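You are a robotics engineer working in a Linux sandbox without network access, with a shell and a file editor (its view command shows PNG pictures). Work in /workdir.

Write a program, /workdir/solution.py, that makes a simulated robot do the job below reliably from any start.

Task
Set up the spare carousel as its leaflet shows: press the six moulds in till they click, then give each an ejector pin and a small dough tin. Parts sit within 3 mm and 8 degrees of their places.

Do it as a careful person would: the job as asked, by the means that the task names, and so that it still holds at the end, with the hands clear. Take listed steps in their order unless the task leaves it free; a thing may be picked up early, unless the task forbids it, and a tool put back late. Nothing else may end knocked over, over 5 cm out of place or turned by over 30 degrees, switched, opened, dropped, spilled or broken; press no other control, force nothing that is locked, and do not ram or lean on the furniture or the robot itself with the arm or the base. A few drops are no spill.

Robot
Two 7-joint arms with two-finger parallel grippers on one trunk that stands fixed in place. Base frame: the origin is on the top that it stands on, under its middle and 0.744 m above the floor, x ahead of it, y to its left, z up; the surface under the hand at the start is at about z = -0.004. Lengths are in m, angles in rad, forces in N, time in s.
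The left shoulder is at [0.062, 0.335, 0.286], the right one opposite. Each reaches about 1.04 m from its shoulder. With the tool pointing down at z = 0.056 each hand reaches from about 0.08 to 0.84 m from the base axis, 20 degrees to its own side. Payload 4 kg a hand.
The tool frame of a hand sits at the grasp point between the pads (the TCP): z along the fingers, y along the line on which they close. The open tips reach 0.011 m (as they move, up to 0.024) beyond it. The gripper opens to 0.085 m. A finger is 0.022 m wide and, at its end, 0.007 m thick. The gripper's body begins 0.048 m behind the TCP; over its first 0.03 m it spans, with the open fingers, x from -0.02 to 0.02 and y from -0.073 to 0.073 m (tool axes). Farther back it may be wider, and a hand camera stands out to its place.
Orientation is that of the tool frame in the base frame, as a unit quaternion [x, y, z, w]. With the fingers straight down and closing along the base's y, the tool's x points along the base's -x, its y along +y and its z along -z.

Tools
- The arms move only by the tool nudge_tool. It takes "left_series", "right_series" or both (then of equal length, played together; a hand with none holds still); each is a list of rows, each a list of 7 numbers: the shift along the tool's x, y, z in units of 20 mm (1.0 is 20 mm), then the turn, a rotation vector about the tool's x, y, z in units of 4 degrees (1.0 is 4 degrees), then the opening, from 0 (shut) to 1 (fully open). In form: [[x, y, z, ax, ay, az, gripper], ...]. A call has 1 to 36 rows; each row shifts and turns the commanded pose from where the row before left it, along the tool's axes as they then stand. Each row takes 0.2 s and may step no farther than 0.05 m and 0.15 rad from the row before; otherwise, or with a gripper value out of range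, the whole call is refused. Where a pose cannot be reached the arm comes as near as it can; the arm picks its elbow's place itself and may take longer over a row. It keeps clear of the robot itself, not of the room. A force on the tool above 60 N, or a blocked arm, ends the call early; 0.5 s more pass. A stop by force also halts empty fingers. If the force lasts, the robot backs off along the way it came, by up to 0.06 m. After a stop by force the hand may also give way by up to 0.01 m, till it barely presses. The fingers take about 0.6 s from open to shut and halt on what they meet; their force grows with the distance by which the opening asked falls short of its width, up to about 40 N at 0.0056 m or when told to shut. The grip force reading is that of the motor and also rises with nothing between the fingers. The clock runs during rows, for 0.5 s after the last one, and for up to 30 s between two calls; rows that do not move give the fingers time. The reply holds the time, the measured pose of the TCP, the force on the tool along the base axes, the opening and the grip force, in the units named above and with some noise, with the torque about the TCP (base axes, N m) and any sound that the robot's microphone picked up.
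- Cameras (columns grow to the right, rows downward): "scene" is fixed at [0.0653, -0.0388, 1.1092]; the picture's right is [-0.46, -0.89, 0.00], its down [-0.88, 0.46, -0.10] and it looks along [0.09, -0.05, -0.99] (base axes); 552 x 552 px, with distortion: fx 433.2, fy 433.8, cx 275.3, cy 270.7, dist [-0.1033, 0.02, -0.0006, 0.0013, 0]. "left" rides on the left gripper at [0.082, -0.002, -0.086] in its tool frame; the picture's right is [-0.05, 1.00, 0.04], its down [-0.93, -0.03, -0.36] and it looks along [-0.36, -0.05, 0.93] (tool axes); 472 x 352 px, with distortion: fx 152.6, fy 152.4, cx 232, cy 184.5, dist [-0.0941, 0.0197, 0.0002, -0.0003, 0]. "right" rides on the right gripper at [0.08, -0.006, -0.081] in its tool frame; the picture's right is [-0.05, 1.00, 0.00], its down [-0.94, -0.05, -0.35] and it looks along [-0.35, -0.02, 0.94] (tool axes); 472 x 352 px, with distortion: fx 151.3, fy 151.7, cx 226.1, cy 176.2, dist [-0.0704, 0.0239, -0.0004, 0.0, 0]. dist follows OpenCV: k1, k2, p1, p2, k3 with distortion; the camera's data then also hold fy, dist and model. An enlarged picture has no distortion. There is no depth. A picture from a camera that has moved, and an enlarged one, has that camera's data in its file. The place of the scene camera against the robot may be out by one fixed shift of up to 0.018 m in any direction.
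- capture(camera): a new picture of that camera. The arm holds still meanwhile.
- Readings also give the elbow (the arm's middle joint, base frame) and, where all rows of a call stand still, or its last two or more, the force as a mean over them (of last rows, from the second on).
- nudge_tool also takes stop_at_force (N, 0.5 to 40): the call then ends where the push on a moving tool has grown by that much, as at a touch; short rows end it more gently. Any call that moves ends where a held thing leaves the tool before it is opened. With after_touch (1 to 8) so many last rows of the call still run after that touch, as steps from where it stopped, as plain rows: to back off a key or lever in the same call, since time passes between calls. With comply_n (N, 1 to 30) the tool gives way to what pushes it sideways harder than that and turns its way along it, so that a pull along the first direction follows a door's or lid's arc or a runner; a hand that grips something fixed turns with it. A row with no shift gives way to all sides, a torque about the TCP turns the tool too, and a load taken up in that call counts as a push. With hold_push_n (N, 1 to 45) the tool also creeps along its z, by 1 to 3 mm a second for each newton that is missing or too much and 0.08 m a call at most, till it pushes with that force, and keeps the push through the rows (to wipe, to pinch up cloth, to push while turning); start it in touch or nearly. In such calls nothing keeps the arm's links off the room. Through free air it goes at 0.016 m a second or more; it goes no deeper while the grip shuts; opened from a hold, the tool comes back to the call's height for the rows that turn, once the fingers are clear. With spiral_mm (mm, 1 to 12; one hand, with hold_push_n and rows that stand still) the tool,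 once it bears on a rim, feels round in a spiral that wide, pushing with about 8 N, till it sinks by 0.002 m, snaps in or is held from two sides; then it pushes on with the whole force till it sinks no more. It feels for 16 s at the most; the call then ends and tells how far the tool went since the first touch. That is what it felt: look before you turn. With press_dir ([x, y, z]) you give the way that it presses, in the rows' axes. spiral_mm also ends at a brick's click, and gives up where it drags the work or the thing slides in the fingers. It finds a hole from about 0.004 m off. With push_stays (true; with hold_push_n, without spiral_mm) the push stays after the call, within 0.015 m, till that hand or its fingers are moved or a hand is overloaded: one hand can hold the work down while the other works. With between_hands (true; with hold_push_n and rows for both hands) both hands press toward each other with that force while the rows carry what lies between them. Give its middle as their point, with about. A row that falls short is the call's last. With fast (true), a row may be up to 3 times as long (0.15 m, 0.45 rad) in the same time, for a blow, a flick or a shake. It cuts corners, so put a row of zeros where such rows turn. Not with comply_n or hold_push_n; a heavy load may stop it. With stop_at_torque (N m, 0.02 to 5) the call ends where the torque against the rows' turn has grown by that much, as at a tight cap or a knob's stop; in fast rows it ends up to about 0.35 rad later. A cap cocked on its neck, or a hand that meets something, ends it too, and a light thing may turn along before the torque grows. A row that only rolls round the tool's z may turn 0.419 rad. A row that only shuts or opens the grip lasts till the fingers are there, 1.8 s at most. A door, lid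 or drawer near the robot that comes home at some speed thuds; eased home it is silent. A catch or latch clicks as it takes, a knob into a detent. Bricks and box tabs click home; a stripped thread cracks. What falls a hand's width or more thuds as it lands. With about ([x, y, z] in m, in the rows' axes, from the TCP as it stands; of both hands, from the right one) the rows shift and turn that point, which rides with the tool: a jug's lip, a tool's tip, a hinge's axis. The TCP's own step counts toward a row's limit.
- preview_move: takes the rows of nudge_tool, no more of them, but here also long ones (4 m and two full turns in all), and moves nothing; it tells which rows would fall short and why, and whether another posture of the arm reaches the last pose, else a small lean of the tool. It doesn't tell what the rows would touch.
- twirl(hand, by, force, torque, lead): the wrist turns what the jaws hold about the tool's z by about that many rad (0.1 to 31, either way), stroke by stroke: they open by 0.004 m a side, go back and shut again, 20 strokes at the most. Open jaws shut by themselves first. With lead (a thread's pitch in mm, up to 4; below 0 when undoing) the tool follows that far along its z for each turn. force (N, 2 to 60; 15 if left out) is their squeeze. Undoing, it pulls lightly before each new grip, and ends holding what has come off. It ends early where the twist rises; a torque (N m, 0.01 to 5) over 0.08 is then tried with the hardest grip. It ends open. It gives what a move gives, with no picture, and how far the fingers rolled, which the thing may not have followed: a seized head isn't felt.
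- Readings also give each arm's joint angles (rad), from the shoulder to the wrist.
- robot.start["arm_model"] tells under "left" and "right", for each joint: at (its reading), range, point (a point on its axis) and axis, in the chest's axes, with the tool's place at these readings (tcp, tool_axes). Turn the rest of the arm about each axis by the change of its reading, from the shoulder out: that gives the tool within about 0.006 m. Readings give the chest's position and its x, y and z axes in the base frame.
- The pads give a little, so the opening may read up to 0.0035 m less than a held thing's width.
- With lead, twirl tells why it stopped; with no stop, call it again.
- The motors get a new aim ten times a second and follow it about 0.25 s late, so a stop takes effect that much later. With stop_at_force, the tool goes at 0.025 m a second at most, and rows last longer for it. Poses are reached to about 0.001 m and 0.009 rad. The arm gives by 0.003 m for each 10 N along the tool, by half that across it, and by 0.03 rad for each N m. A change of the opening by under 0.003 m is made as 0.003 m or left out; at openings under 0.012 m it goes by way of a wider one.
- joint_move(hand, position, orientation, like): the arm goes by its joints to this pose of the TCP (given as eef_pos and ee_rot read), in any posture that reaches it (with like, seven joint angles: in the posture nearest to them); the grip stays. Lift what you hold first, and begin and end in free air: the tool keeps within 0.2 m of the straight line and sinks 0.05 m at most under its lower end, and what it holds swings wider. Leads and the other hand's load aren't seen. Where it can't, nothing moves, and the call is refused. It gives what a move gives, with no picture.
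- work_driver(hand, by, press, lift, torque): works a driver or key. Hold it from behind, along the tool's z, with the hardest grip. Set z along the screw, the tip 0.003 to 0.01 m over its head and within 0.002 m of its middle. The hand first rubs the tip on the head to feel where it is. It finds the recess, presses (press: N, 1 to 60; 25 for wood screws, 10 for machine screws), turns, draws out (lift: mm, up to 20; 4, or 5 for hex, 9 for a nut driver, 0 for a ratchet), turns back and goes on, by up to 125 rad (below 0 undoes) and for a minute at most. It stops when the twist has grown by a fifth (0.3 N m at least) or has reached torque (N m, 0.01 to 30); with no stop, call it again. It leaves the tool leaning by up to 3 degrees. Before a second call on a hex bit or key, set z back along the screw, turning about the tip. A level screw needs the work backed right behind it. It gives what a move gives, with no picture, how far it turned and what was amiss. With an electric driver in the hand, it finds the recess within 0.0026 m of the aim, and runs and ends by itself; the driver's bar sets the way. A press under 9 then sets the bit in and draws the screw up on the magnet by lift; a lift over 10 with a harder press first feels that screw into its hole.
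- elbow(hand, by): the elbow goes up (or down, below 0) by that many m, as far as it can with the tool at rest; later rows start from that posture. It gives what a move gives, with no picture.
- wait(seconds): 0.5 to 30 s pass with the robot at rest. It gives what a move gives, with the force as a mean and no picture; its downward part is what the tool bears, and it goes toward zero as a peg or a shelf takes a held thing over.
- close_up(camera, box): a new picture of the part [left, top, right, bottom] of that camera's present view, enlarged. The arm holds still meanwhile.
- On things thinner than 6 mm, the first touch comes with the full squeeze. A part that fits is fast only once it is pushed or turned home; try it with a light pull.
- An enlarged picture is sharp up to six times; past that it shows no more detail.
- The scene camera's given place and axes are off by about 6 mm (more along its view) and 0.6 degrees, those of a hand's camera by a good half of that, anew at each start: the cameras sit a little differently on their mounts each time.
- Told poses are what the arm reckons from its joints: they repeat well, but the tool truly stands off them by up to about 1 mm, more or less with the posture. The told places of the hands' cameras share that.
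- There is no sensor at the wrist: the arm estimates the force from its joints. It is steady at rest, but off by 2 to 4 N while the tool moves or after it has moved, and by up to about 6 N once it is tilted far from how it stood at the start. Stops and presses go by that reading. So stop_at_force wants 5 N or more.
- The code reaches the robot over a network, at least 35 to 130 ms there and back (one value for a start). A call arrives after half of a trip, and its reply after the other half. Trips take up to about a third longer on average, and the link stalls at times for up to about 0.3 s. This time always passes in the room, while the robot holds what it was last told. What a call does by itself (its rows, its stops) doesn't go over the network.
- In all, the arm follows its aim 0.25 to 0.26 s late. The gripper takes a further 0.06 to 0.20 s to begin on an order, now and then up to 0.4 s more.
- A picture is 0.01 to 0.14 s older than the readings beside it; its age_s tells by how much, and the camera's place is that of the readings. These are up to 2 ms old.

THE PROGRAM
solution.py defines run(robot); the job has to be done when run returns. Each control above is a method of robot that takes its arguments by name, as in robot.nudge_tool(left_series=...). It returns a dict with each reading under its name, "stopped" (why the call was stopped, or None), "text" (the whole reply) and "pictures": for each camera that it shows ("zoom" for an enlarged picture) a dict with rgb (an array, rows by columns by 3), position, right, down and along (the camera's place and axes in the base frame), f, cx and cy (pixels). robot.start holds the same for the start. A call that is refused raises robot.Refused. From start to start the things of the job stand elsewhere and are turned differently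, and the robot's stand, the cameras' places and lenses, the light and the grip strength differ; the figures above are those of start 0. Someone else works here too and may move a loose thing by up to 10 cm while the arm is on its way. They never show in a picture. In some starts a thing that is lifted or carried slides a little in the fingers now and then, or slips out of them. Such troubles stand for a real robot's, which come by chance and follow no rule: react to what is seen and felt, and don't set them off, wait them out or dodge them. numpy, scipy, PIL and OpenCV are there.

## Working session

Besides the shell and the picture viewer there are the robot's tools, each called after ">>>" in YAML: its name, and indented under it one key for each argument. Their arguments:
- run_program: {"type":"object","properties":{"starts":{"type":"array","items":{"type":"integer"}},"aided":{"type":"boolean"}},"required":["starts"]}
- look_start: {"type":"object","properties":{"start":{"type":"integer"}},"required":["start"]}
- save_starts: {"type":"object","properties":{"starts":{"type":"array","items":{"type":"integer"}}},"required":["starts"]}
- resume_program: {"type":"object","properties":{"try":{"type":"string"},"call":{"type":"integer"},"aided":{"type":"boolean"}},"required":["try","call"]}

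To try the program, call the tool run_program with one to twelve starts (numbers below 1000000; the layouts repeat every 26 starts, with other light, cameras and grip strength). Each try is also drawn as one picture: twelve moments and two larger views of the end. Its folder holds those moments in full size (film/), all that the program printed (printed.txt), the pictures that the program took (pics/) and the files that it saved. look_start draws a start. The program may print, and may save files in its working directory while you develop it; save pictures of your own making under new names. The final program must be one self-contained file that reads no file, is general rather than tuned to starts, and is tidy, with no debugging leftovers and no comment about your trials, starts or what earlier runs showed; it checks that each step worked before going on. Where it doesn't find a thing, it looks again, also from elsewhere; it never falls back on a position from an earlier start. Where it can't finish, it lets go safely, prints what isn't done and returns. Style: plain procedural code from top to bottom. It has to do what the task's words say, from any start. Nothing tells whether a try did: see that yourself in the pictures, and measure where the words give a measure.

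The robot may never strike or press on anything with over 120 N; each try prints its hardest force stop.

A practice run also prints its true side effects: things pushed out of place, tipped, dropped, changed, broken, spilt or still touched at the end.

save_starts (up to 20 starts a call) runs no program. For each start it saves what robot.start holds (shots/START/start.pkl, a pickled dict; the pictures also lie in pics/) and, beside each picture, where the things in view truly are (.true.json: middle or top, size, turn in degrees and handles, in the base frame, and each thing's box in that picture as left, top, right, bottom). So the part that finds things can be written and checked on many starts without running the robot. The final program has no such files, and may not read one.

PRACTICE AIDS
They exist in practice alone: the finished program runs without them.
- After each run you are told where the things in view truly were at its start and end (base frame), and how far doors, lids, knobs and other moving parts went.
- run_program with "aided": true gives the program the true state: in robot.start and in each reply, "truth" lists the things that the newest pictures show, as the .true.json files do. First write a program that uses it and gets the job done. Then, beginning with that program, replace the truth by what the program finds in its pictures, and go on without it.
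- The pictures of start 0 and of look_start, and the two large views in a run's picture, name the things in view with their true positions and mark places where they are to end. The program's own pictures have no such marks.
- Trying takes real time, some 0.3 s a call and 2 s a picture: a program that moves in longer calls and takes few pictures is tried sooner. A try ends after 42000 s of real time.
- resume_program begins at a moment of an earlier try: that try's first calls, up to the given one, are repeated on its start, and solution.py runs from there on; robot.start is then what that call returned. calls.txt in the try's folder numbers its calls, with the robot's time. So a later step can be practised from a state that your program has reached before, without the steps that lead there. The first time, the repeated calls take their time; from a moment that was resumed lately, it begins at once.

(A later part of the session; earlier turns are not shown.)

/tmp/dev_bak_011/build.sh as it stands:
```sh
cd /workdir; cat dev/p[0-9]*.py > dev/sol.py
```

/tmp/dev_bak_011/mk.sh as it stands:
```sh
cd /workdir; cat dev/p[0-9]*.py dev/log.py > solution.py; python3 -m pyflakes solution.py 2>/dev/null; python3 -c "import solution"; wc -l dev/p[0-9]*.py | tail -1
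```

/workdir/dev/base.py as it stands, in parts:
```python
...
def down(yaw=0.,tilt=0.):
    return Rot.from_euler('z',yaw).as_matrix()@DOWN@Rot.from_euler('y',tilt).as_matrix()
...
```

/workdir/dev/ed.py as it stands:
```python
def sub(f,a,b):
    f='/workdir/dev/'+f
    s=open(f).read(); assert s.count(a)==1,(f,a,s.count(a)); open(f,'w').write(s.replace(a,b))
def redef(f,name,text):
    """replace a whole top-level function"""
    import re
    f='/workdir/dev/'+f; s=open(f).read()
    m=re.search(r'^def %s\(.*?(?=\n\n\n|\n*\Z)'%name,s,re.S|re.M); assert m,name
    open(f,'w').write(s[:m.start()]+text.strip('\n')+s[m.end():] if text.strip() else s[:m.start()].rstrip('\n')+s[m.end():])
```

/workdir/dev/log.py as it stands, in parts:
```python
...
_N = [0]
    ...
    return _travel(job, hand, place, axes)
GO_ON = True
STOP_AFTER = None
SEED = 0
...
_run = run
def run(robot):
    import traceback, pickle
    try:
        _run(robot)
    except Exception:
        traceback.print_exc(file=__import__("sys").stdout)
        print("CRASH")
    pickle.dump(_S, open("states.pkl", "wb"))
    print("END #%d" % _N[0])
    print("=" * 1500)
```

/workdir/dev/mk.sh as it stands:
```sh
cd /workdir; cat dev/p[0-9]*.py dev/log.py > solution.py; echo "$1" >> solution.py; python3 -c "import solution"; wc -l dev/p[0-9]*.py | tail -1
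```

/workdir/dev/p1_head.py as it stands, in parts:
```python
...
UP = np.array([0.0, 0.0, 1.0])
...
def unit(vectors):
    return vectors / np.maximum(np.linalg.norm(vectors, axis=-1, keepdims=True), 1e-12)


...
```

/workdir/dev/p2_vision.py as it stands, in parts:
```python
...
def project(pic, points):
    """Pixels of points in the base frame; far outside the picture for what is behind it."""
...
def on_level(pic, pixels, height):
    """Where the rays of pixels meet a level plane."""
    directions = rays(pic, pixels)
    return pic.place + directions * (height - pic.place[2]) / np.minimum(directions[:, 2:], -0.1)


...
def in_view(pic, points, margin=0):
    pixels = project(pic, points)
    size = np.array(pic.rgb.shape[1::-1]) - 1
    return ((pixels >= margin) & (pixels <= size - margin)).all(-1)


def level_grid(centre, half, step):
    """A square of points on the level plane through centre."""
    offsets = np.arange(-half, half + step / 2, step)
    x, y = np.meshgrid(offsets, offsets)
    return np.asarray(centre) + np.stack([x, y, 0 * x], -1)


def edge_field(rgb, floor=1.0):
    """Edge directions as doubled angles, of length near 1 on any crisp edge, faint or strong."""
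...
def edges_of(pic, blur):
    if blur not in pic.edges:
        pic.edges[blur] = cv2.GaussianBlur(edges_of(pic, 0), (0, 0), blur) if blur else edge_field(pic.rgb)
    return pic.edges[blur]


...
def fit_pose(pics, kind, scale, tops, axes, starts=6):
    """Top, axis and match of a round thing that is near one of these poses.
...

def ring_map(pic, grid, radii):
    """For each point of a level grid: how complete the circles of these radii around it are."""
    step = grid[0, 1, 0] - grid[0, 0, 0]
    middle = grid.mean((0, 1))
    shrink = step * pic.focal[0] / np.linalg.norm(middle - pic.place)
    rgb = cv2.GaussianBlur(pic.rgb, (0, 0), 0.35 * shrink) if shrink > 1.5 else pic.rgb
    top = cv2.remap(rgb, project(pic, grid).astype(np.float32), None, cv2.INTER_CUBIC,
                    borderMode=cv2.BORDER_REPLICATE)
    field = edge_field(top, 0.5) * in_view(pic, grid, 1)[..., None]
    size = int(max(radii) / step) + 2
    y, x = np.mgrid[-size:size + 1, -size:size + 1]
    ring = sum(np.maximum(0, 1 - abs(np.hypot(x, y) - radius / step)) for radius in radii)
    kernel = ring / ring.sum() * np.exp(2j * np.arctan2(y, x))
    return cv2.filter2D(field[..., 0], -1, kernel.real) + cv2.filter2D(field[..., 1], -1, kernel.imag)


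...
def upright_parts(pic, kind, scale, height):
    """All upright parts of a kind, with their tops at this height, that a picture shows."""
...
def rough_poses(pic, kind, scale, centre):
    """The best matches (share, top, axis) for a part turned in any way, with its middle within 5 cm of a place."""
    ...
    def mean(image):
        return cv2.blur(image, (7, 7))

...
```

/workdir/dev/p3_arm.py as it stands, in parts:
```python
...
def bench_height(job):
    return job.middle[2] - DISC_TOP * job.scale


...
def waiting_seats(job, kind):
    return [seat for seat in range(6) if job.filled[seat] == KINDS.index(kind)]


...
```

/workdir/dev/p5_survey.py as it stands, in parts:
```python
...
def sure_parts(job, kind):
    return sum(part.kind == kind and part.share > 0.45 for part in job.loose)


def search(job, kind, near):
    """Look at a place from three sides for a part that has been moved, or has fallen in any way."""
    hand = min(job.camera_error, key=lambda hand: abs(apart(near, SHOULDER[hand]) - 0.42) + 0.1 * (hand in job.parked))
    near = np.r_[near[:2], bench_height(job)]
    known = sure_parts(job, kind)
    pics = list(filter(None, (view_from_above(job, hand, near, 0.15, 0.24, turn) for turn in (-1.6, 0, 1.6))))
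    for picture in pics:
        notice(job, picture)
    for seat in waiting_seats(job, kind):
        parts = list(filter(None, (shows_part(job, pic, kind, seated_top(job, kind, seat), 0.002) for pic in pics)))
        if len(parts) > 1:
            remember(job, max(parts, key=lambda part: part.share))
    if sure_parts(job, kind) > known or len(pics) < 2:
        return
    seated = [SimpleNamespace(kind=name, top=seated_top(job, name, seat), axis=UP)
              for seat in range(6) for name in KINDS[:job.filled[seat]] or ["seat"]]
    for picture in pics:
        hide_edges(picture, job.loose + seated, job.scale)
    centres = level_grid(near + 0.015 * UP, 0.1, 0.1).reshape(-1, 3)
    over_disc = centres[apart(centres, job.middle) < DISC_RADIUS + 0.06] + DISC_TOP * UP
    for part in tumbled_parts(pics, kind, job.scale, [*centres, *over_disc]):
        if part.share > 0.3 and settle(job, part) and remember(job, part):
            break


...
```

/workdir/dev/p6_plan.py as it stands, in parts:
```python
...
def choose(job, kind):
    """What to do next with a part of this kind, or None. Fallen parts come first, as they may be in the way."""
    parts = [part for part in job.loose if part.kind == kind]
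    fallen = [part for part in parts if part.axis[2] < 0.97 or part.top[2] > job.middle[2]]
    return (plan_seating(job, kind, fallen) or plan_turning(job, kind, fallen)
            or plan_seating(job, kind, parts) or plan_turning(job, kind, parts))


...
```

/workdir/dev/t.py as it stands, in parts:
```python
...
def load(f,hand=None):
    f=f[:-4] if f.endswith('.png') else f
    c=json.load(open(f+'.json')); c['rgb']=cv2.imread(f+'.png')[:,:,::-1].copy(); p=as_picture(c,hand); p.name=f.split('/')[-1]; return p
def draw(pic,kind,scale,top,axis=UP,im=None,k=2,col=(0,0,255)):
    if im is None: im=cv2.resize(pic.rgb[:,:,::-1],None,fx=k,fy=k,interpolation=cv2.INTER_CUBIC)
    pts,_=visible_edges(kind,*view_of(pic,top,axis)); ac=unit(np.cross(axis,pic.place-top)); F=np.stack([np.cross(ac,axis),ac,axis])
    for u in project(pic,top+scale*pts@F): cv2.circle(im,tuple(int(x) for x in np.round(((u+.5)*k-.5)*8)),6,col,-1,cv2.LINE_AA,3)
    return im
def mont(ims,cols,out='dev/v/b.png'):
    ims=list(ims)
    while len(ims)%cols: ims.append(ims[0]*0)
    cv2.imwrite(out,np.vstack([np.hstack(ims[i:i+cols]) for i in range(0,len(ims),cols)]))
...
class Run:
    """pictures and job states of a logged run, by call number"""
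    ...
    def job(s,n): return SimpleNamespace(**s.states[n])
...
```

```bash
cd /workdir; sh dev/mk.sh; cd dev; cat pl1.py; cat t.py; cat d0.py; cat ev.py
```

```text
 1359 total
from t import *
import copy
J=pickle.load(open('/workdir/dev/jobs.pkl','rb'))
rng=np.random.default_rng(1)
def lean(axes, axis): return np.degrees(np.arctan2(axis @ axes[:, 0], -axis @ axes[:, 2]))
for s,job0 in list(J.items())[int(sys.argv[1])::2]:
    print('---',s,job0.middle,list(job0.camera_error))
    for kind,slant in (('pin',77),('pin',77),('pin',77),('pin',180),('mould',90),('mould',180),('tin',180)):
        job=copy.deepcopy(job0); job.failed=[]; job.parked=set(); k=KINDS.index(kind); job.filled=[k]*6
        job.bare=[np.r_[p.top[:2],bench_height(job)] for p in job.loose if KINDS.index(p.kind)<k]
        job.loose=[p for p in job.loose if KINDS.index(p.kind)>=k]
        P=[p for p in job.loose if p.kind==kind and p.share>.48]; rng.shuffle(P)
        for i,p in enumerate(P[1:3]): job.loose=[q for q in job.loose if q is not p]; job.filled[2*i]+=1; job.bare+=[np.r_[p.top[:2],bench_height(job)]]*(k<2)
        p=P[0]; sl=np.radians(slant); p.axis=level(np.array(rng.uniform(0,7)))*np.sin(sl)+np.cos(sl)*UP; p.top[2]=bench_height(job)+rest_height(kind,sl)*job.scale+0.004*(k==2)
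        out=[]; t0=time.time(); at=p.top[:2].round(2)
        for i in range(4):
            plan=choose(job,kind)
            if not plan or plan.part is not p: out.append('NONE'); break
            out.append('%s t%.0f/l%.0f/c%.1f'%(plan.hand[0],lean(plan.take_axes,UP),lean(plan.take_axes,p.axis),plan.cost))
            if plan.seat is not None: out.append('seat'); break
            here=grip_place(job,p,plan.grip,plan.take_axes); job.held=SimpleNamespace(hand=plan.hand,kind=kind,top=(p.top-here)@plan.take_axes,axis=p.axis@plan.take_axes)
            o=other_hand(plan.hand); job.now={o+'_joint angles':posture(o,*parking_pose(job,o))}; job.loose=[q for q in job.loose if q is not p]
            r=resting_pose(job)
            if not r: out.append('NOREST'); break
            p.top,p.axis=r[0]+r[1]@job.held.top,r[1]@job.held.axis; job.loose.append(p); out.append('-> t%.0f s%.0f'%(lean(r[1],UP),np.degrees(slant_of(p.axis))))
            if p.axis[2]>.97 or kind=='tin' and p.axis[2]>-.2: break
        print(kind,slant,at,*out,'%.1fs'%(time.time()-t0))
import sys,json,glob,os,time,pickle
sys.path.insert(0,'/workdir/dev'); os.system('sh /workdir/dev/build.sh')
import sol as S
from sol import *
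np.set_printoptions(precision=4,suppress=True,linewidth=170)
def load(f,hand=None):
    f=f[:-4] if f.endswith('.png') else f
    c=json.load(open(f+'.json')); c['rgb']=cv2.imread(f+'.png')[:,:,::-1].copy(); p=as_picture(c,hand); p.name=f.split('/')[-1]; return p
def draw(pic,kind,scale,top,axis=UP,im=None,k=2,col=(0,0,255)):
    if im is None: im=cv2.resize(pic.rgb[:,:,::-1],None,fx=k,fy=k,interpolation=cv2.INTER_CUBIC)
    pts,_=visible_edges(kind,*view_of(pic,top,axis)); ac=unit(np.cross(axis,pic.place-top)); F=np.stack([np.cross(ac,axis),ac,axis])
    for u in project(pic,top+scale*pts@F): cv2.circle(im,tuple(int(x) for x in np.round(((u+.5)*k-.5)*8)),6,col,-1,cv2.LINE_AA,3)
    return im
def mont(ims,cols,out='dev/v/b.png'):
    ims=list(ims)
    while len(ims)%cols: ims.append(ims[0]*0)
    cv2.imwrite(out,np.vstack([np.hstack(ims[i:i+cols]) for i in range(0,len(ims),cols)]))
import re
class Run:
    """pictures and job states of a logged run, by call number"""
    def __init__(s,name):
        s.dir=d='/workdir/runs/'+name; s.name=name
        s.states=pickle.load(open(d+'/states.pkl','rb')); s.log=open(d+'/printed.txt').read().split('\n')
        files=sorted(glob.glob(d+'/pics/*_zoom.png'),key=lambda f:int(f.split('/')[-1].split('_')[0]))
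        s.looks={}; hand=None; kind=None; k=0
        for i,l in enumerate(s.log):
            m=re.match(r'   #\d+ \d+ ([lr]) ',l)
            if m: hand={'l':'left','r':'right'}[m[1]]
            if l.startswith('PLAN'): kind=l.split()[2]; m=re.search(r'seat (\d)',l); seat=int(m[1]) if m else None
            m=re.match(r'   #(\d+) look',l)
            if m:
                what=s.log[i+1].split()[0] if not s.log[i+1].startswith('   #') else ''
                s.looks[int(m[1])]=SimpleNamespace(n=int(m[1]),file=files[k] if k<len(files) else None,hand=hand,kind=kind,what=what,seat=seat if kind else None,line=s.log[i+1]); k+=1
    def job(s,n): return SimpleNamespace(**s.states[n])
    def pic(s,n):
        L=s.looks[n]; return correct(load(L.file,L.hand),s.states[n]['camera_error'].get(L.hand,np.zeros(6)))
def truth(start):
    T={}
    for s in [start]+[int(x) for x in os.listdir('/workdir/shots') if int(x)%26==start%26]:
        for f in glob.glob(f'/workdir/shots/{s}/pics/*.true.json'):
            for t in json.load(open(f))['things']:
                k=t['name'].split()[-1]; c=np.array(t['centre'])
                if not any(apart(c,o)<0.012 for o in T.get(k,[])): T.setdefault(k,[]).append(c)
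    return T
from t import *
ims=[]
for r,ns,kind,c in (('011_start12',(465,467,469),'pin',(0.0946,-0.1012)),('010_start3',(331,333,335),'pin',(0.1538,-0.409)),('010_start20',(425,427,429),'tin',(0.2765,-0.0326))):
    R=Run(r); job=R.job(ns[0]); pics=[R.pic(n) for n in ns]
    for i,pic in enumerate(pics):
        t0=time.time(); C=[]
        for tile in level_grid([*c,0],0.105,0.07).reshape(-1,3):
            d=apart(tile,job.middle)-DISC_RADIUS*job.scale
            for z in [bench_height(job)]*bool(d>-0.05)+[job.middle[2]]*bool(d<0.05):
                C+=rough_poses(pic,kind,job.scale,tile+(z+HEIGHT[kind]*0.5)*UP)
        C.sort(key=lambda c:-c[0]); t1=time.time()
        im=None; out=[]
        for s,top,axis in C[:12]:
            line=top+np.arange(-20,21)[:,None]*0.001*unit(top-pic.place)
            tp,ax,sh=fit_pose([pic,pics[i-1],pics[i-2]],kind,job.scale,line,axis,1)
            out.append((sh,s,tp,ax,[round(match(p,kind,job.scale,tp,ax,view_of(p,tp,ax))[0],2) for p in pics]))
        print(r,ns[i],len(C),'%.1fs %.1fs'%(t1-t0,time.time()-t1), 'bench %.4f'%bench_height(job))
        out.sort(key=lambda o:-o[0])
        for o in out[:6]: print('   %.2f rough %.2f'%o[:2],o[2],o[3].round(2),np.array(o[4]))
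        for o in out:
            if o[0]>0.3: im=draw(pic,kind,job.scale,o[2],o[3],im,1)
        ims.append(im if im is not None else pic.rgb[:,:,::-1])
mont(ims,3,'/workdir/dev/v/b.png')
"""events of logged runs: python3 dev/ev.py 010 [start]"""
import sys,glob,re
for d in sorted(glob.glob('/workdir/runs/%s_start%s'%(sys.argv[1],sys.argv[2] if len(sys.argv)>2 else '*')),key=lambda d:int(d.split('start')[1])):
    print('==',d.split('/')[-1]); plan=''; last=None; rep=0
    for l in open(d+'/printed.txt').read().split('\n'):
        out=None
        if l.startswith('PLAN'):
            plan=re.sub(r'\[\d, .*?\] ','',l)[5:]; plan=re.sub(r'(\.\d\d\d)\d','\\1',plan)
            if 'NONE' in l: out=l[:200]
        elif l.startswith('   #'):
            m=re.search(r"q3 \S+ (\[.*)",l)
            if m and not re.fullmatch(r"\[('heard: snap'|'stopped in row.{0,7}force'|, )*\]",m[1]): out=l.split()[0]+' '+' '.join(l.split()[2:4])+' '+m[1][:170]
        elif l.startswith(('TAKE FAILED','PUT FAILED')): out=' '.join(l.split()[:3])+'  <- '+plan
        elif l.startswith('  AGAIN GONE'): out='gone'
        elif l.strip() and not l.startswith(('  AGAIN','  TUMBLED','AIM','SEATED','EXPLORED','LOOSE','  .','=====')): out=l[:150]
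        if out: print('  ',out)
```

```bash
cd /workdir/dev; cat build.sh; cat > s0.py <<'EOF'
from t import *
ims=[]
for r,ns,kind,c in (('011_start12',(465,467,469),'pin',(0.0946,-0.1012)),('010_start3',(331,333,335),'pin',(0.1538,-0.409)),('010_start20',(425,427,429),'tin',(0.2765,-0.0326))):
    R=Run(r); job=R.job(ns[0]); pics=[R.pic(n) for n in ns]
    job.missed=[]
    for p in job.loose:
        if not hasattr(p,'axis'): p.axis=UP
    it=iter(pics); S.view_from_above=lambda *a:next(it)
    _t=tumbled_parts; found=[]
    def tp(*a):
        t0=time.time(); r=_t(*a); found.extend(r); print('  %.1fs'%(time.time()-t0)); 
        for p in r[:6]: print('   %.2f'%p.share,p.top,p.axis.round(2))
        return r
    S.tumbled_parts=tp
    print(r,len(job.loose)); S.search(job,kind,np.array([*c,0.])); print(len(job.loose),job.loose[-1])
    for pic in pics:
        im=None
        for o in found[:1]: im=draw(pic,kind,job.scale,o.top,o.axis,im,1)
        ims.append(im if im is not None else pic.rgb[:,:,::-1])
mont(ims,3,'/workdir/dev/v/b.png')
EOF
python3 s0.py
```

```text
cd /workdir; cat dev/p[0-9]*.py > dev/sol.$$ && mv dev/sol.$$ dev/sol.py
011_start12 9
9 namespace(kind='pin', top=array([ 0.1538, -0.2471,  0.0321]), axis=array([0., 0., 1.]), share=np.float64(0.6248456338070071))
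010_start3 6
  11.5s
   0.37 [ 0.1412 -0.4387  0.0096] [-0.2  -0.95  0.25]
   0.29 [ 0.1438 -0.4124 -0.0061] [ 0.86 -0.29 -0.41]
   0.27 [ 0.144  -0.4123 -0.0058] [ 0.86 -0.3  -0.41]
   0.27 [ 0.1441 -0.4124 -0.0056] [ 0.86 -0.3  -0.41]
   0.27 [ 0.1342 -0.4357 -0.0054] [-0.46 -0.84 -0.29]
   0.27 [ 0.1444 -0.4127 -0.0051] [ 0.87 -0.3  -0.4 ]
7 namespace(kind='pin', top=array([ 0.1412, -0.4387,  0.0115]), axis=array([-0.1971, -0.9482,  0.2491]), share=np.float64(0.3746604980101013))
010_start20 5
  21.1s
   0.41 [0.2779 0.0853 0.0347] [0.11 0.88 0.46]
   0.39 [ 0.189  -0.0198  0.0219] [-0.9   0.22  0.37]
   0.38 [ 0.1868 -0.0211  0.0172] [-0.9   0.22  0.37]
   0.38 [ 0.1877 -0.0194  0.0178] [ 0.9  -0.23 -0.38]
   0.38 [ 0.1887 -0.015   0.0173] [ 0.89 -0.25 -0.38]
   0.38 [ 0.1909 -0.0055  0.0158] [ 0.87 -0.31 -0.38]
6 namespace(kind='tin', top=array([0.2779, 0.0853, 0.0347]), axis=array([0.1139, 0.8829, 0.4555]), share=np.float64(0.40514377728023687))
```

```bash
cd /workdir/dev; timeout 550 python3 pl1.py 0 2>&1 | tail -40
```

```text
--- 0 [ 0.3133 -0.2412  0.0405] ['right', 'left']
pin 77 [ 0.05 -0.11] l t53/l130/c19.6 -> t50 s80 l t48/l-32/c3.2 seat 2.3s
pin 77 [ 0.25 -0.01] l t32/l-45/c4.7 seat 0.5s
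pin 77 [ 0.25 -0.01] l t7/l-70/c12.6 -> t10 s80 l t48/l-32/c3.1 seat 2.2s
pin 180 [ 0.47 -0.16] r t-30/l150/c17.4 -> t40 s110 l t-10/l100/c11.8 -> t20 s80 l t48/l-32/c3.2 seat 2.7s
mould 90 [0.19 0.05] l t-0/l90/c10.7 -> t-0 s90 r t51/l-39/c1.6 seat 1.4s
mould 180 [0.45 0.1 ] l t-30/l150/c12.7 -> t50 s100 l t-40/l60/c1.1 -> t50 s10 1.7s
tin 180 [ 0.37 -0.5 ] r t-40/l140/c12.8 -> t50 s90 1.0s
--- 15 [ 0.3127 -0.319   0.0408] ['right', 'left']
pin 77 [ 0.5  -0.06] l t32/l-45/c6.1 seat 0.5s
pin 77 [ 0.13 -0.14] l t-13/l-90/c12.9 -> t-10 s80 l t48/l-32/c2.7 seat 2.0s
pin 77 [0.48 0.03] r t45/l-32/c2.7 seat 0.6s
pin 180 [ 0.45 -0.24] r t-40/l140/c13.0 -> t40 s100 l t-0/l-100/c11.9 -> t-20 s80 l t41/l-39/c3.3 seat 2.9s
mould 90 [ 0.58 -0.09] r t-20/l-110/c12.9 -> t-20 s90 r t58/l-32/c2.3 seat 1.6s
mould 180 [ 0.58 -0.09] r t-30/l150/c13.4 -> t40 s110 r t-30/l80/c7.0 -> t-10 s90 r t45/l-45/c2.2 seat 2.2s
tin 180 [ 0.27 -0.54] r t-40/l140/c13.3 -> t60 s80 0.9s
--- 3 [ 0.3986 -0.6604  0.047 ] ['right']
pin 77 [ 0.55 -0.69] r t-3/l-80/c24.0 -> t-0 s80 r t35/l-45/c3.8 seat 0.8s
pin 77 [ 0.08 -0.59] r t-45/l32/c15.2 seat 0.2s
pin 77 [ 0.54 -0.54] r t17/l-60/c16.8 -> t20 s80 r t48/l-32/c3.5 seat 0.7s
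pin 180 [ 0.55 -0.69] NONE 0.7s
mould 90 [ 0.38 -0.41] r t45/l-45/c3.1 seat 0.2s
mould 180 [ 0.36 -0.31] r t-30/l150/c13.1 -> t60 s90 r t-0/l90/c11.8 -> t-0 s90 r t58/l-32/c1.7 seat 0.8s
tin 180 [ 0.25 -0.85] r t-40/l140/c13.3 -> t60 s80 0.5s
--- 24 [ 0.3204 -0.0564  0.0421] ['right', 'left']
pin 77 [0.26 0.17] r t38/l-39/c4.0 seat 0.6s
pin 77 [ 0.08 -0.05] l t-32/l45/c9.7 seat 0.5s
pin 77 [ 0.18 -0.03] NONE 2.2s
pin 180 [0.26 0.17] l t-40/l140/c11.9 -> t30 s110 r t-0/l-110/c11.8 -> t-30 s80 r t-10/l-90/c12.5 -> t-10 s80 r t41/l-39/c3.6 seat 3.7s
mould 90 [ 0.14 -0.13] r t-30/l60/c2.6 -> t60 s0 0.9s
mould 180 [0.4  0.37] l t-30/l150/c12.8 -> t40 s110 l t-10/l-120/c12.6 -> t-30 s90 r t30/l-60/c11.5 -> t-40 s20 r t-20/l-0/c0.4 seat 3.0s
tin 180 [ 0.39 -0.23] r t-40/l140/c13.0 -> t60 s80 1.0s
```

View /workdir/dev/v/b.png

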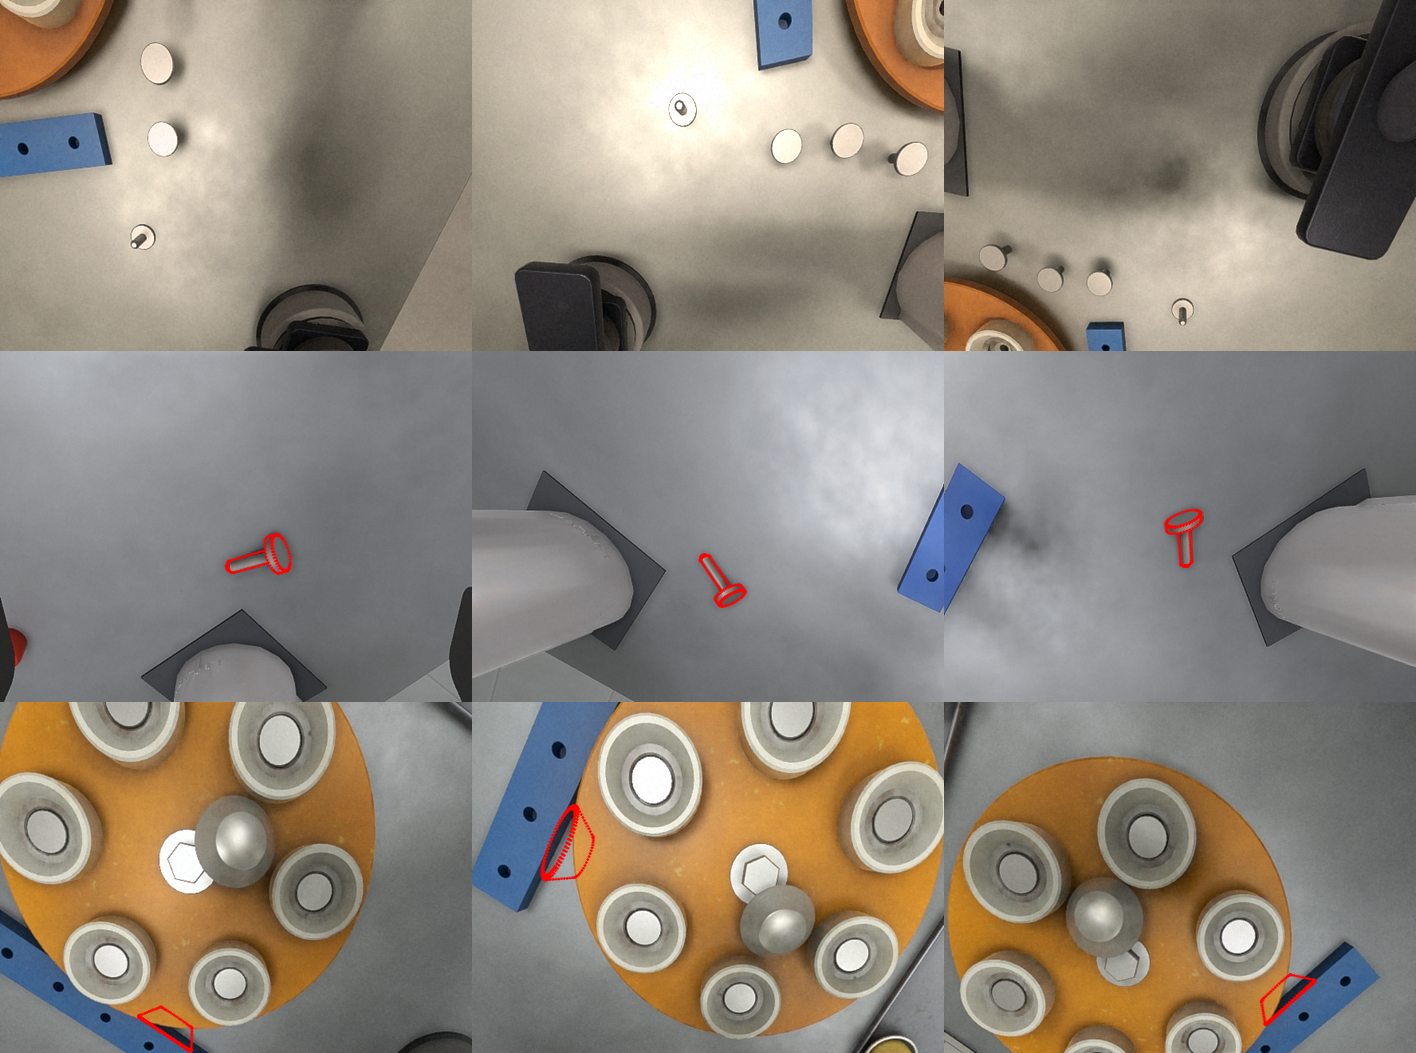

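```bash
cd /workdir/dev; cat > s1.py <<'EOF'
from t import *
r,ns,kind,c=('010_start20',(425,427,429),'tin',(0.2765,-0.0326))
R=Run(r); job=R.job(ns[0]); pics=[R.pic(n) for n in ns]
print(job.middle,bench_height(job),job.filled)
for pic,px in zip(pics,((234,140),(305,221))):
    c=on_level(pic,np.array(px),job.middle[2]+0.015)[0]; print(c)
    for d in ([0,0,0],[0.04,0,0],[0.04,0.04,0]):
        G=sorted(rough_poses(pic,kind,job.scale,c+d),key=lambda g:-g[0])
        for g in G[:4]: print('  %.2f'%g[0],g[1],g[2].round(2))
        _,top,axis=G[0]
        depths = top + np.arange(-25, 21)[:, None] * 0.001 * unit(top - pic.place)
        print('   ->',fit_pose([pic]+[p for p in pics if p is not pic],kind,job.scale,depths,axis,1))
EOF
python3 s1.py
```

```text
[ 0.3276 -0.0533  0.0447] -0.004655574500442641 [2, 2, 2, 2, 2, 2]
[ 0.305  -0.081   0.0597]
  0.39 [ 0.3044 -0.0805  0.0509] [ 0.16  0.21 -0.96]
  0.34 [ 0.2393 -0.0823  0.0685] [ 0.18 -0.2   0.96]
  0.29 [ 0.2365 -0.0792  0.0666] [ 0.37 -0.54  0.76]
  0.26 [ 0.3067 -0.1365  0.0678] [ 0.17 -0.43  0.89]
   -> (array([ 0.3042, -0.0808,  0.0529]), array([ 0.1602,  0.1711, -0.9721]), np.float64(0.6511123275925152))
  0.25 [ 0.3112 -0.1359  0.0668] [-0.49 -0.4   0.78]
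  0.24 [ 0.3072 -0.0817  0.0513] [ 0.38  0.14 -0.92]
  0.20 [ 0.398  -0.1039  0.0659] [ 0.18 -0.72  0.68]
  0.20 [ 0.3143 -0.1393  0.0658] [-0.62  0.41  0.67]
   -> (array([ 0.3081, -0.1361,  0.0729]), array([ 0.081 , -0.3364,  0.9382]), np.float64(0.3335918450616677))
  0.25 [0.3464 0.0333 0.0651] [-0.48  0.65  0.59]
  0.25 [ 0.3013 -0.0824  0.068 ] [-0.38 -0.19  0.91]
  0.17 [ 0.3345 -0.0783  0.0596] [-0.91  0.41 -0.02]
  0.17 [ 0.4028 -0.0252  0.0664] [0.59 0.33 0.74]
   -> (array([0.342 , 0.0305, 0.0651]), array([-0.0246,  0.3566,  0.9339]), np.float64(0.3435543326520609))
[ 0.3044 -0.0795  0.0597]
  0.47 [ 0.2377 -0.0839  0.0685] [-0.3   0.03  0.96]
  0.41 [ 0.3076 -0.1443  0.0687] [-0.12 -0.13  0.98]
  0.35 [ 0.3072 -0.1413  0.0678] [ 0.17 -0.43  0.89]
  0.34 [ 0.3048 -0.147   0.0652] [0.6  0.53 0.61]
   -> (array([ 0.241 , -0.0806,  0.0801]), array([-0.048 ,  0.1237,  0.9912]), np.float64(0.41764232321392997))
  0.38 [ 0.3104 -0.1433  0.068 ] [-0.38 -0.19  0.91]
  0.30 [ 0.3269 -0.1729  0.062 ] [-0.02 -0.97  0.26]
  0.27 [ 0.3892 -0.1108  0.0681] [ 0.39 -0.11  0.92]
  0.26 [ 0.3908 -0.1025  0.0531] [-0.27  0.64 -0.72]
   -> (array([ 0.3133, -0.1393,  0.0649]), array([-0.2636, -0.125 ,  0.9565]), np.float64(0.31122201705022856))
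  0.23 [0.3448 0.0285 0.0663] [-0.29  0.64  0.72]
  0.22 [0.3539 0.0066 0.0588] [-0.71  0.69 -0.09]
  0.22 [0.3653 0.013  0.0611] [ 0.89 -0.44  0.16]
  0.21 [ 0.3129 -0.1143  0.0606] [-0.66 -0.75  0.1 ]
   -> (array([0.3412, 0.0313, 0.0666]), array([0.0313, 0.2751, 0.9609]), np.float64(0.35761046486904263))
```

```bash
cd /workdir/dev; cat ed.py; python3 - <<'EOF'
from ed import *
redef('p2_vision.py','ring_map','''def top_view(pic, grid):
    """A picture redrawn on a level grid, as if its camera had looked straight down."""
    step, middle = grid[0, 1, 0] - grid[0, 0, 0], grid.mean((0, 1))
    shrink = step * pic.focal[0] / np.linalg.norm(middle - pic.place)
    rgb = cv2.GaussianBlur(pic.rgb, (0, 0), 0.35 * shrink) if shrink > 1.5 else pic.rgb
    rgb = cv2.remap(rgb, project(pic, grid).astype(np.float32), None, cv2.INTER_CUBIC,
                    borderMode=cv2.BORDER_REPLICATE)
    return SimpleNamespace(
        rgb=rgb, edges={0: edge_field(rgb, 0.5) * in_view(pic, grid, 1)[..., None]},
        place=pic.place, axes=np.diag([1.0, 1.0, -1.0]), focal=np.full(2, (pic.place[2] - middle[2]) / step),
        middle=(pic.place - grid[0, 0])[:2] / step, dist=np.zeros(5))


def ring_map(pic, grid, radii):
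    """For each point of a level grid: how complete the circles of these radii around it are."""
    step = grid[0, 1, 0] - grid[0, 0, 0]
    field = edges_of(top_view(pic, grid), 0)
    size = int(max(radii) / step) + 2
    y, x = np.mgrid[-size:size + 1, -size:size + 1]
    ring = sum(np.maximum(0, 1 - abs(np.hypot(x, y) - radius / step)) for radius in radii)
    kernel = ring / ring.sum() * np.exp(2j * np.arctan2(y, x))
    return cv2.filter2D(field[..., 0], -1, kernel.real) + cv2.filter2D(field[..., 1], -1, kernel.imag)
''')
sub('p5_survey.py','''    if sure_parts(job, kind) > known or len(pics) < 2:
        return
''','''    if sure_parts(job, kind) >= len(waiting_seats(job, kind)) or len(pics) < 2:
        return
    pics = [top_view(pic, level_grid(near, 0.24, 0.0009)) for pic in pics]
''')
sub('p5_survey.py','''    known = sure_parts(job, kind)
''','')
EOF
python3 s0.py
```

```text
def sub(f,a,b):
    f='/workdir/dev/'+f
    s=open(f).read(); assert s.count(a)==1,(f,a,s.count(a)); open(f,'w').write(s.replace(a,b))
def redef(f,name,text):
    """replace a whole top-level function"""
    import re
    f='/workdir/dev/'+f; s=open(f).read()
    m=re.search(r'^def %s\(.*?(?=\n\n\n|\n*\Z)'%name,s,re.S|re.M); assert m,name
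    open(f,'w').write(s[:m.start()]+text.strip('\n')+s[m.end():] if text.strip() else s[:m.start()].rstrip('\n')+s[m.end():])
011_start12 9
9 namespace(kind='pin', top=array([ 0.1538, -0.2471,  0.0321]), axis=array([0., 0., 1.]), share=np.float64(0.6248456338070071))
010_start3 6
  13.1s
   0.40 [ 0.1414 -0.4385  0.0091] [-0.19 -0.95  0.25]
   0.30 [ 0.1363 -0.4376 -0.0014] [-0.4  -0.9  -0.19]
   0.28 [ 0.1437 -0.4121 -0.0067] [ 0.86 -0.3  -0.41]
   0.28 [ 0.144  -0.4123 -0.006 ] [ 0.86 -0.3  -0.41]
   0.28 [ 0.1442 -0.4124 -0.0058] [ 0.87 -0.3  -0.4 ]
   0.28 [ 0.1546 -0.4201  0.0128] [ 0.88 -0.26 -0.4 ]
7 namespace(kind='pin', top=array([ 0.1414, -0.4385,  0.0113]), axis=array([-0.1887, -0.951 ,  0.245 ]), share=np.float64(0.39552697195417924))
010_start20 5
  24.7s
   0.65 [ 0.3043 -0.0809  0.0527] [ 0.16  0.16 -0.97]
   0.65 [ 0.3041 -0.0809  0.0524] [ 0.15  0.15 -0.98]
   0.65 [ 0.3041 -0.081   0.0522] [ 0.15  0.15 -0.98]
   0.40 [ 0.2705  0.1077 -0.0068] [0.13 0.88 0.45]
   0.40 [ 0.2706  0.1077 -0.0068] [0.13 0.88 0.45]
   0.38 [0.2759 0.0867 0.0322] [0.12 0.88 0.46]
6 namespace(kind='tin', top=array([ 0.3043, -0.0809,  0.051 ]), axis=array([ 0.1628,  0.1618, -0.9733]), share=np.float64(0.6520468569879756))
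```

```bash
cd /workdir/dev; cat > s1.py <<'EOF'
from t import *
R=Run('011_start12'); job=R.job(465); print(job.filled,job.middle)
for p in job.loose: print(p.kind,p.top,'%.2f'%p.share)
for n in (465,467,469):
    for p in upright_parts(R.pic(n),'pin',job.scale,bench_height(job)+0.037*job.scale): print(n,p)
EOF
python3 s1.py; grep -n "LOOSE\|FOUND\|SEARCH\|FAILED" ../runs/011_start12/printed.txt | cut -c1-330 | head -20
```

```text
[2, 2, 1, 1, 1, 0] [ 0.2975 -0.2772  0.0395]
pin [ 0.164  -0.2004  0.0321] 0.44
pin [ 0.1543 -0.2509  0.0321] 0.55
tin [ 0.2407 -0.6346  0.0164] 0.52
tin [ 0.2579 -0.5498  0.0164] 0.56
tin [ 0.2021 -0.514   0.0164] 0.53
tin [ 0.1067 -0.5721  0.0164] 0.54
tin [ 0.1524 -0.6149  0.0164] 0.54
tin [ 0.109  -0.4982  0.0164] 0.49
pin [ 0.1557 -0.1544  0.0321] 0.64
465 namespace(kind='pin', top=array([ 0.1618, -0.1982,  0.0321]), axis=array([0., 0., 1.]), share=np.float64(0.661704641712018))
465 namespace(kind='pin', top=array([ 0.1558, -0.1555,  0.0321]), axis=array([0., 0., 1.]), share=np.float64(0.6719016262040574))
467 namespace(kind='pin', top=array([ 0.1538, -0.2473,  0.0321]), axis=array([0., 0., 1.]), share=np.float64(0.6737421340756108))
467 namespace(kind='pin', top=array([ 0.162 , -0.1979,  0.0321]), axis=array([0., 0., 1.]), share=np.float64(0.6201599614880711))
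467 namespace(kind='pin', top=array([ 0.1559, -0.1553,  0.0321]), axis=array([0., 0., 1.]), share=np.float64(0.7052385351809778))
469 namespace(kind='pin', top=array([ 0.1538, -0.2471,  0.0321]), axis=array([0., 0., 1.]), share=np.float64(0.6248456338070071))
469 namespace(kind='pin', top=array([ 0.162 , -0.198 ,  0.0321]), axis=array([0., 0., 1.]), share=np.float64(0.6051753579895282))
469 namespace(kind='pin', top=array([ 0.1558, -0.1552,  0.0321]), axis=array([0., 0., 1.]), share=np.float64(0.5897772641191398))
94:LOOSE mould 223,-26(0.45) 302,29(0.48) 141,96(0.49) 370,81(0.55) 368,-10(0.52) 579,58(0.59) | pin 91,-103(0.65) 156,-155(0.59) 500,45(0.59) 154,-248(0.49) 162,-199(0.50) 386,-175(0.61) | tin 259,-547(0.71) 241,-632(0.63) 202,-512(0.64) 153,-613(0.73) 110,-501(0.53) 108,-570(0.70)
295:PUT FAILED #292
296:SEARCH #292 mould [ 0.373  -0.3131 -0.0034]
357:SEARCH #351 mould [ 0.2975 -0.2772  0.0395]
414:STAGE FAILED mould
479:TAKE FAILED #457 mould  | pin 163,-200(0.44) 154,-250(0.55) 155,-154(0.64) | tin 240,-634(0.52) 257,-549(0.56) 202,-513(0.53) 106,-572(0.54) 152,-614(0.54) 109,-498(0.49)
480:SEARCH #457 pin [ 0.0946 -0.1012 -0.0034]
567:SEARCH #527 pin [ 0.2975 -0.2772  0.0395]
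618:STAGE FAILED pin
752:STAGE FAILED tin
```

```bash
cd /workdir/dev; sed -i 's/    job.missed=\[\]/    job.missed=[]; job.filled=[max(f,1) for f in job.filled]/' s0.py; python3 s0.py | head -9
python3 - <<'EOF'
import json
t=json.load(open('/workdir/shots/0/pics/000_scene.true.json')); print(t.keys()); print(t['things'][:3]); print([x['name'] for x in t['things']])
EOF
```

```text
011_start12 9
  13.6s
   0.51 [ 0.1768 -0.0765 -0.0037] [ 0.03 -0.02 -1.  ]
   0.48 [ 0.1763 -0.075   0.003 ] [-0.18 -0.17  0.97]
   0.48 [ 0.1765 -0.0767  0.0031] [-0.09  0.03  1.  ]
   0.47 [ 0.1751 -0.0748  0.0042] [-0.15 -0.07  0.99]
   0.33 [ 0.0031 -0.0545 -0.0045] [ 0.04 -0.96 -0.27]
   0.32 [ 0.0027 -0.0543 -0.0054] [ 0.03 -0.96 -0.28]
10 namespace(kind='pin', top=array([ 0.1768, -0.0765, -0.003 ]), axis=array([ 0.0327, -0.0162, -0.9993]), share=np.float64(0.5134282041244255))
dict_keys(['time_s', 'things'])
[{'name': 'steel ejector pin', 'centre': [0.072, 0.091, 0.014], 'size': [0.023, 0.022, 0.037], 'yaw': -92.0, 'tilt': 0, 'foot_top_z': [-0.004, 0.033], 'box': [224, 333, 232, 343]}, {'name': 'small dough tin', 'centre': [0.188, -0.467, 0.008], 'size': [0.052, 0.05, 0.017], 'yaw': 22.0, 'tilt': 0, 'foot_top_z': [0.0, 0.016], 'box': [391, 189, 406, 208]}, {'name': 'steel ejector pin', 'centre': [0.472, -0.16, 0.014], 'size': [0.023, 0.022, 0.037], 'yaw': 128.0, 'tilt': 0, 'foot_top_z': [-0.004, 0.033], 'box': [241, 150, 250, 160]}]
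['steel ejector pin', 'small dough tin', 'steel ejector pin', 'small dough tin', 'steel ejector pin', 'small dough tin', 'steel ejector pin', 'small dough tin', 'steel ejector pin', 'small dough tin', 'steel ejector pin', 'small dough tin', 'small nylon mould', 'small nylon mould', 'small nylon mould', 'small nylon mould']
```

```bash
cd /workdir/dev; python3 - <<'EOF'
from ed import *
sub('log.py','''    try:
        _run(robot)
''','''    class Proxy:
        def __getattr__(self, name):
            if name != "close_up": return getattr(robot, name)
            def close_up(**k):
                r = robot.close_up(**k); _TRUTH[_N[0]] = r.get("truth"); return r
            return close_up
    try:
        _run(Proxy())
''')
sub('log.py','''    print("END #%d" % _N[0])''','''    pickle.dump(_TRUTH, open("truth.pkl", "wb"))
    print("END #%d" % _N[0])''')
sub('log.py','GO_ON = True\n','''_TRUTH = {}
_everywhere = search_everywhere
def search_everywhere(job, kind):
    """cut short in practice"""
    if not SHORT: return _everywhere(job, kind)
    for spot in (job.mishaps[-1:] + [job.middle]):
        search(job, kind, spot)
        plan = choose(job, kind)
        if plan: return plan
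SHORT = False
GO_ON = True
''')
EOF
cd ..; sh dev/mk.sh 'SHORT=True'
```

```text
 1367 total
```

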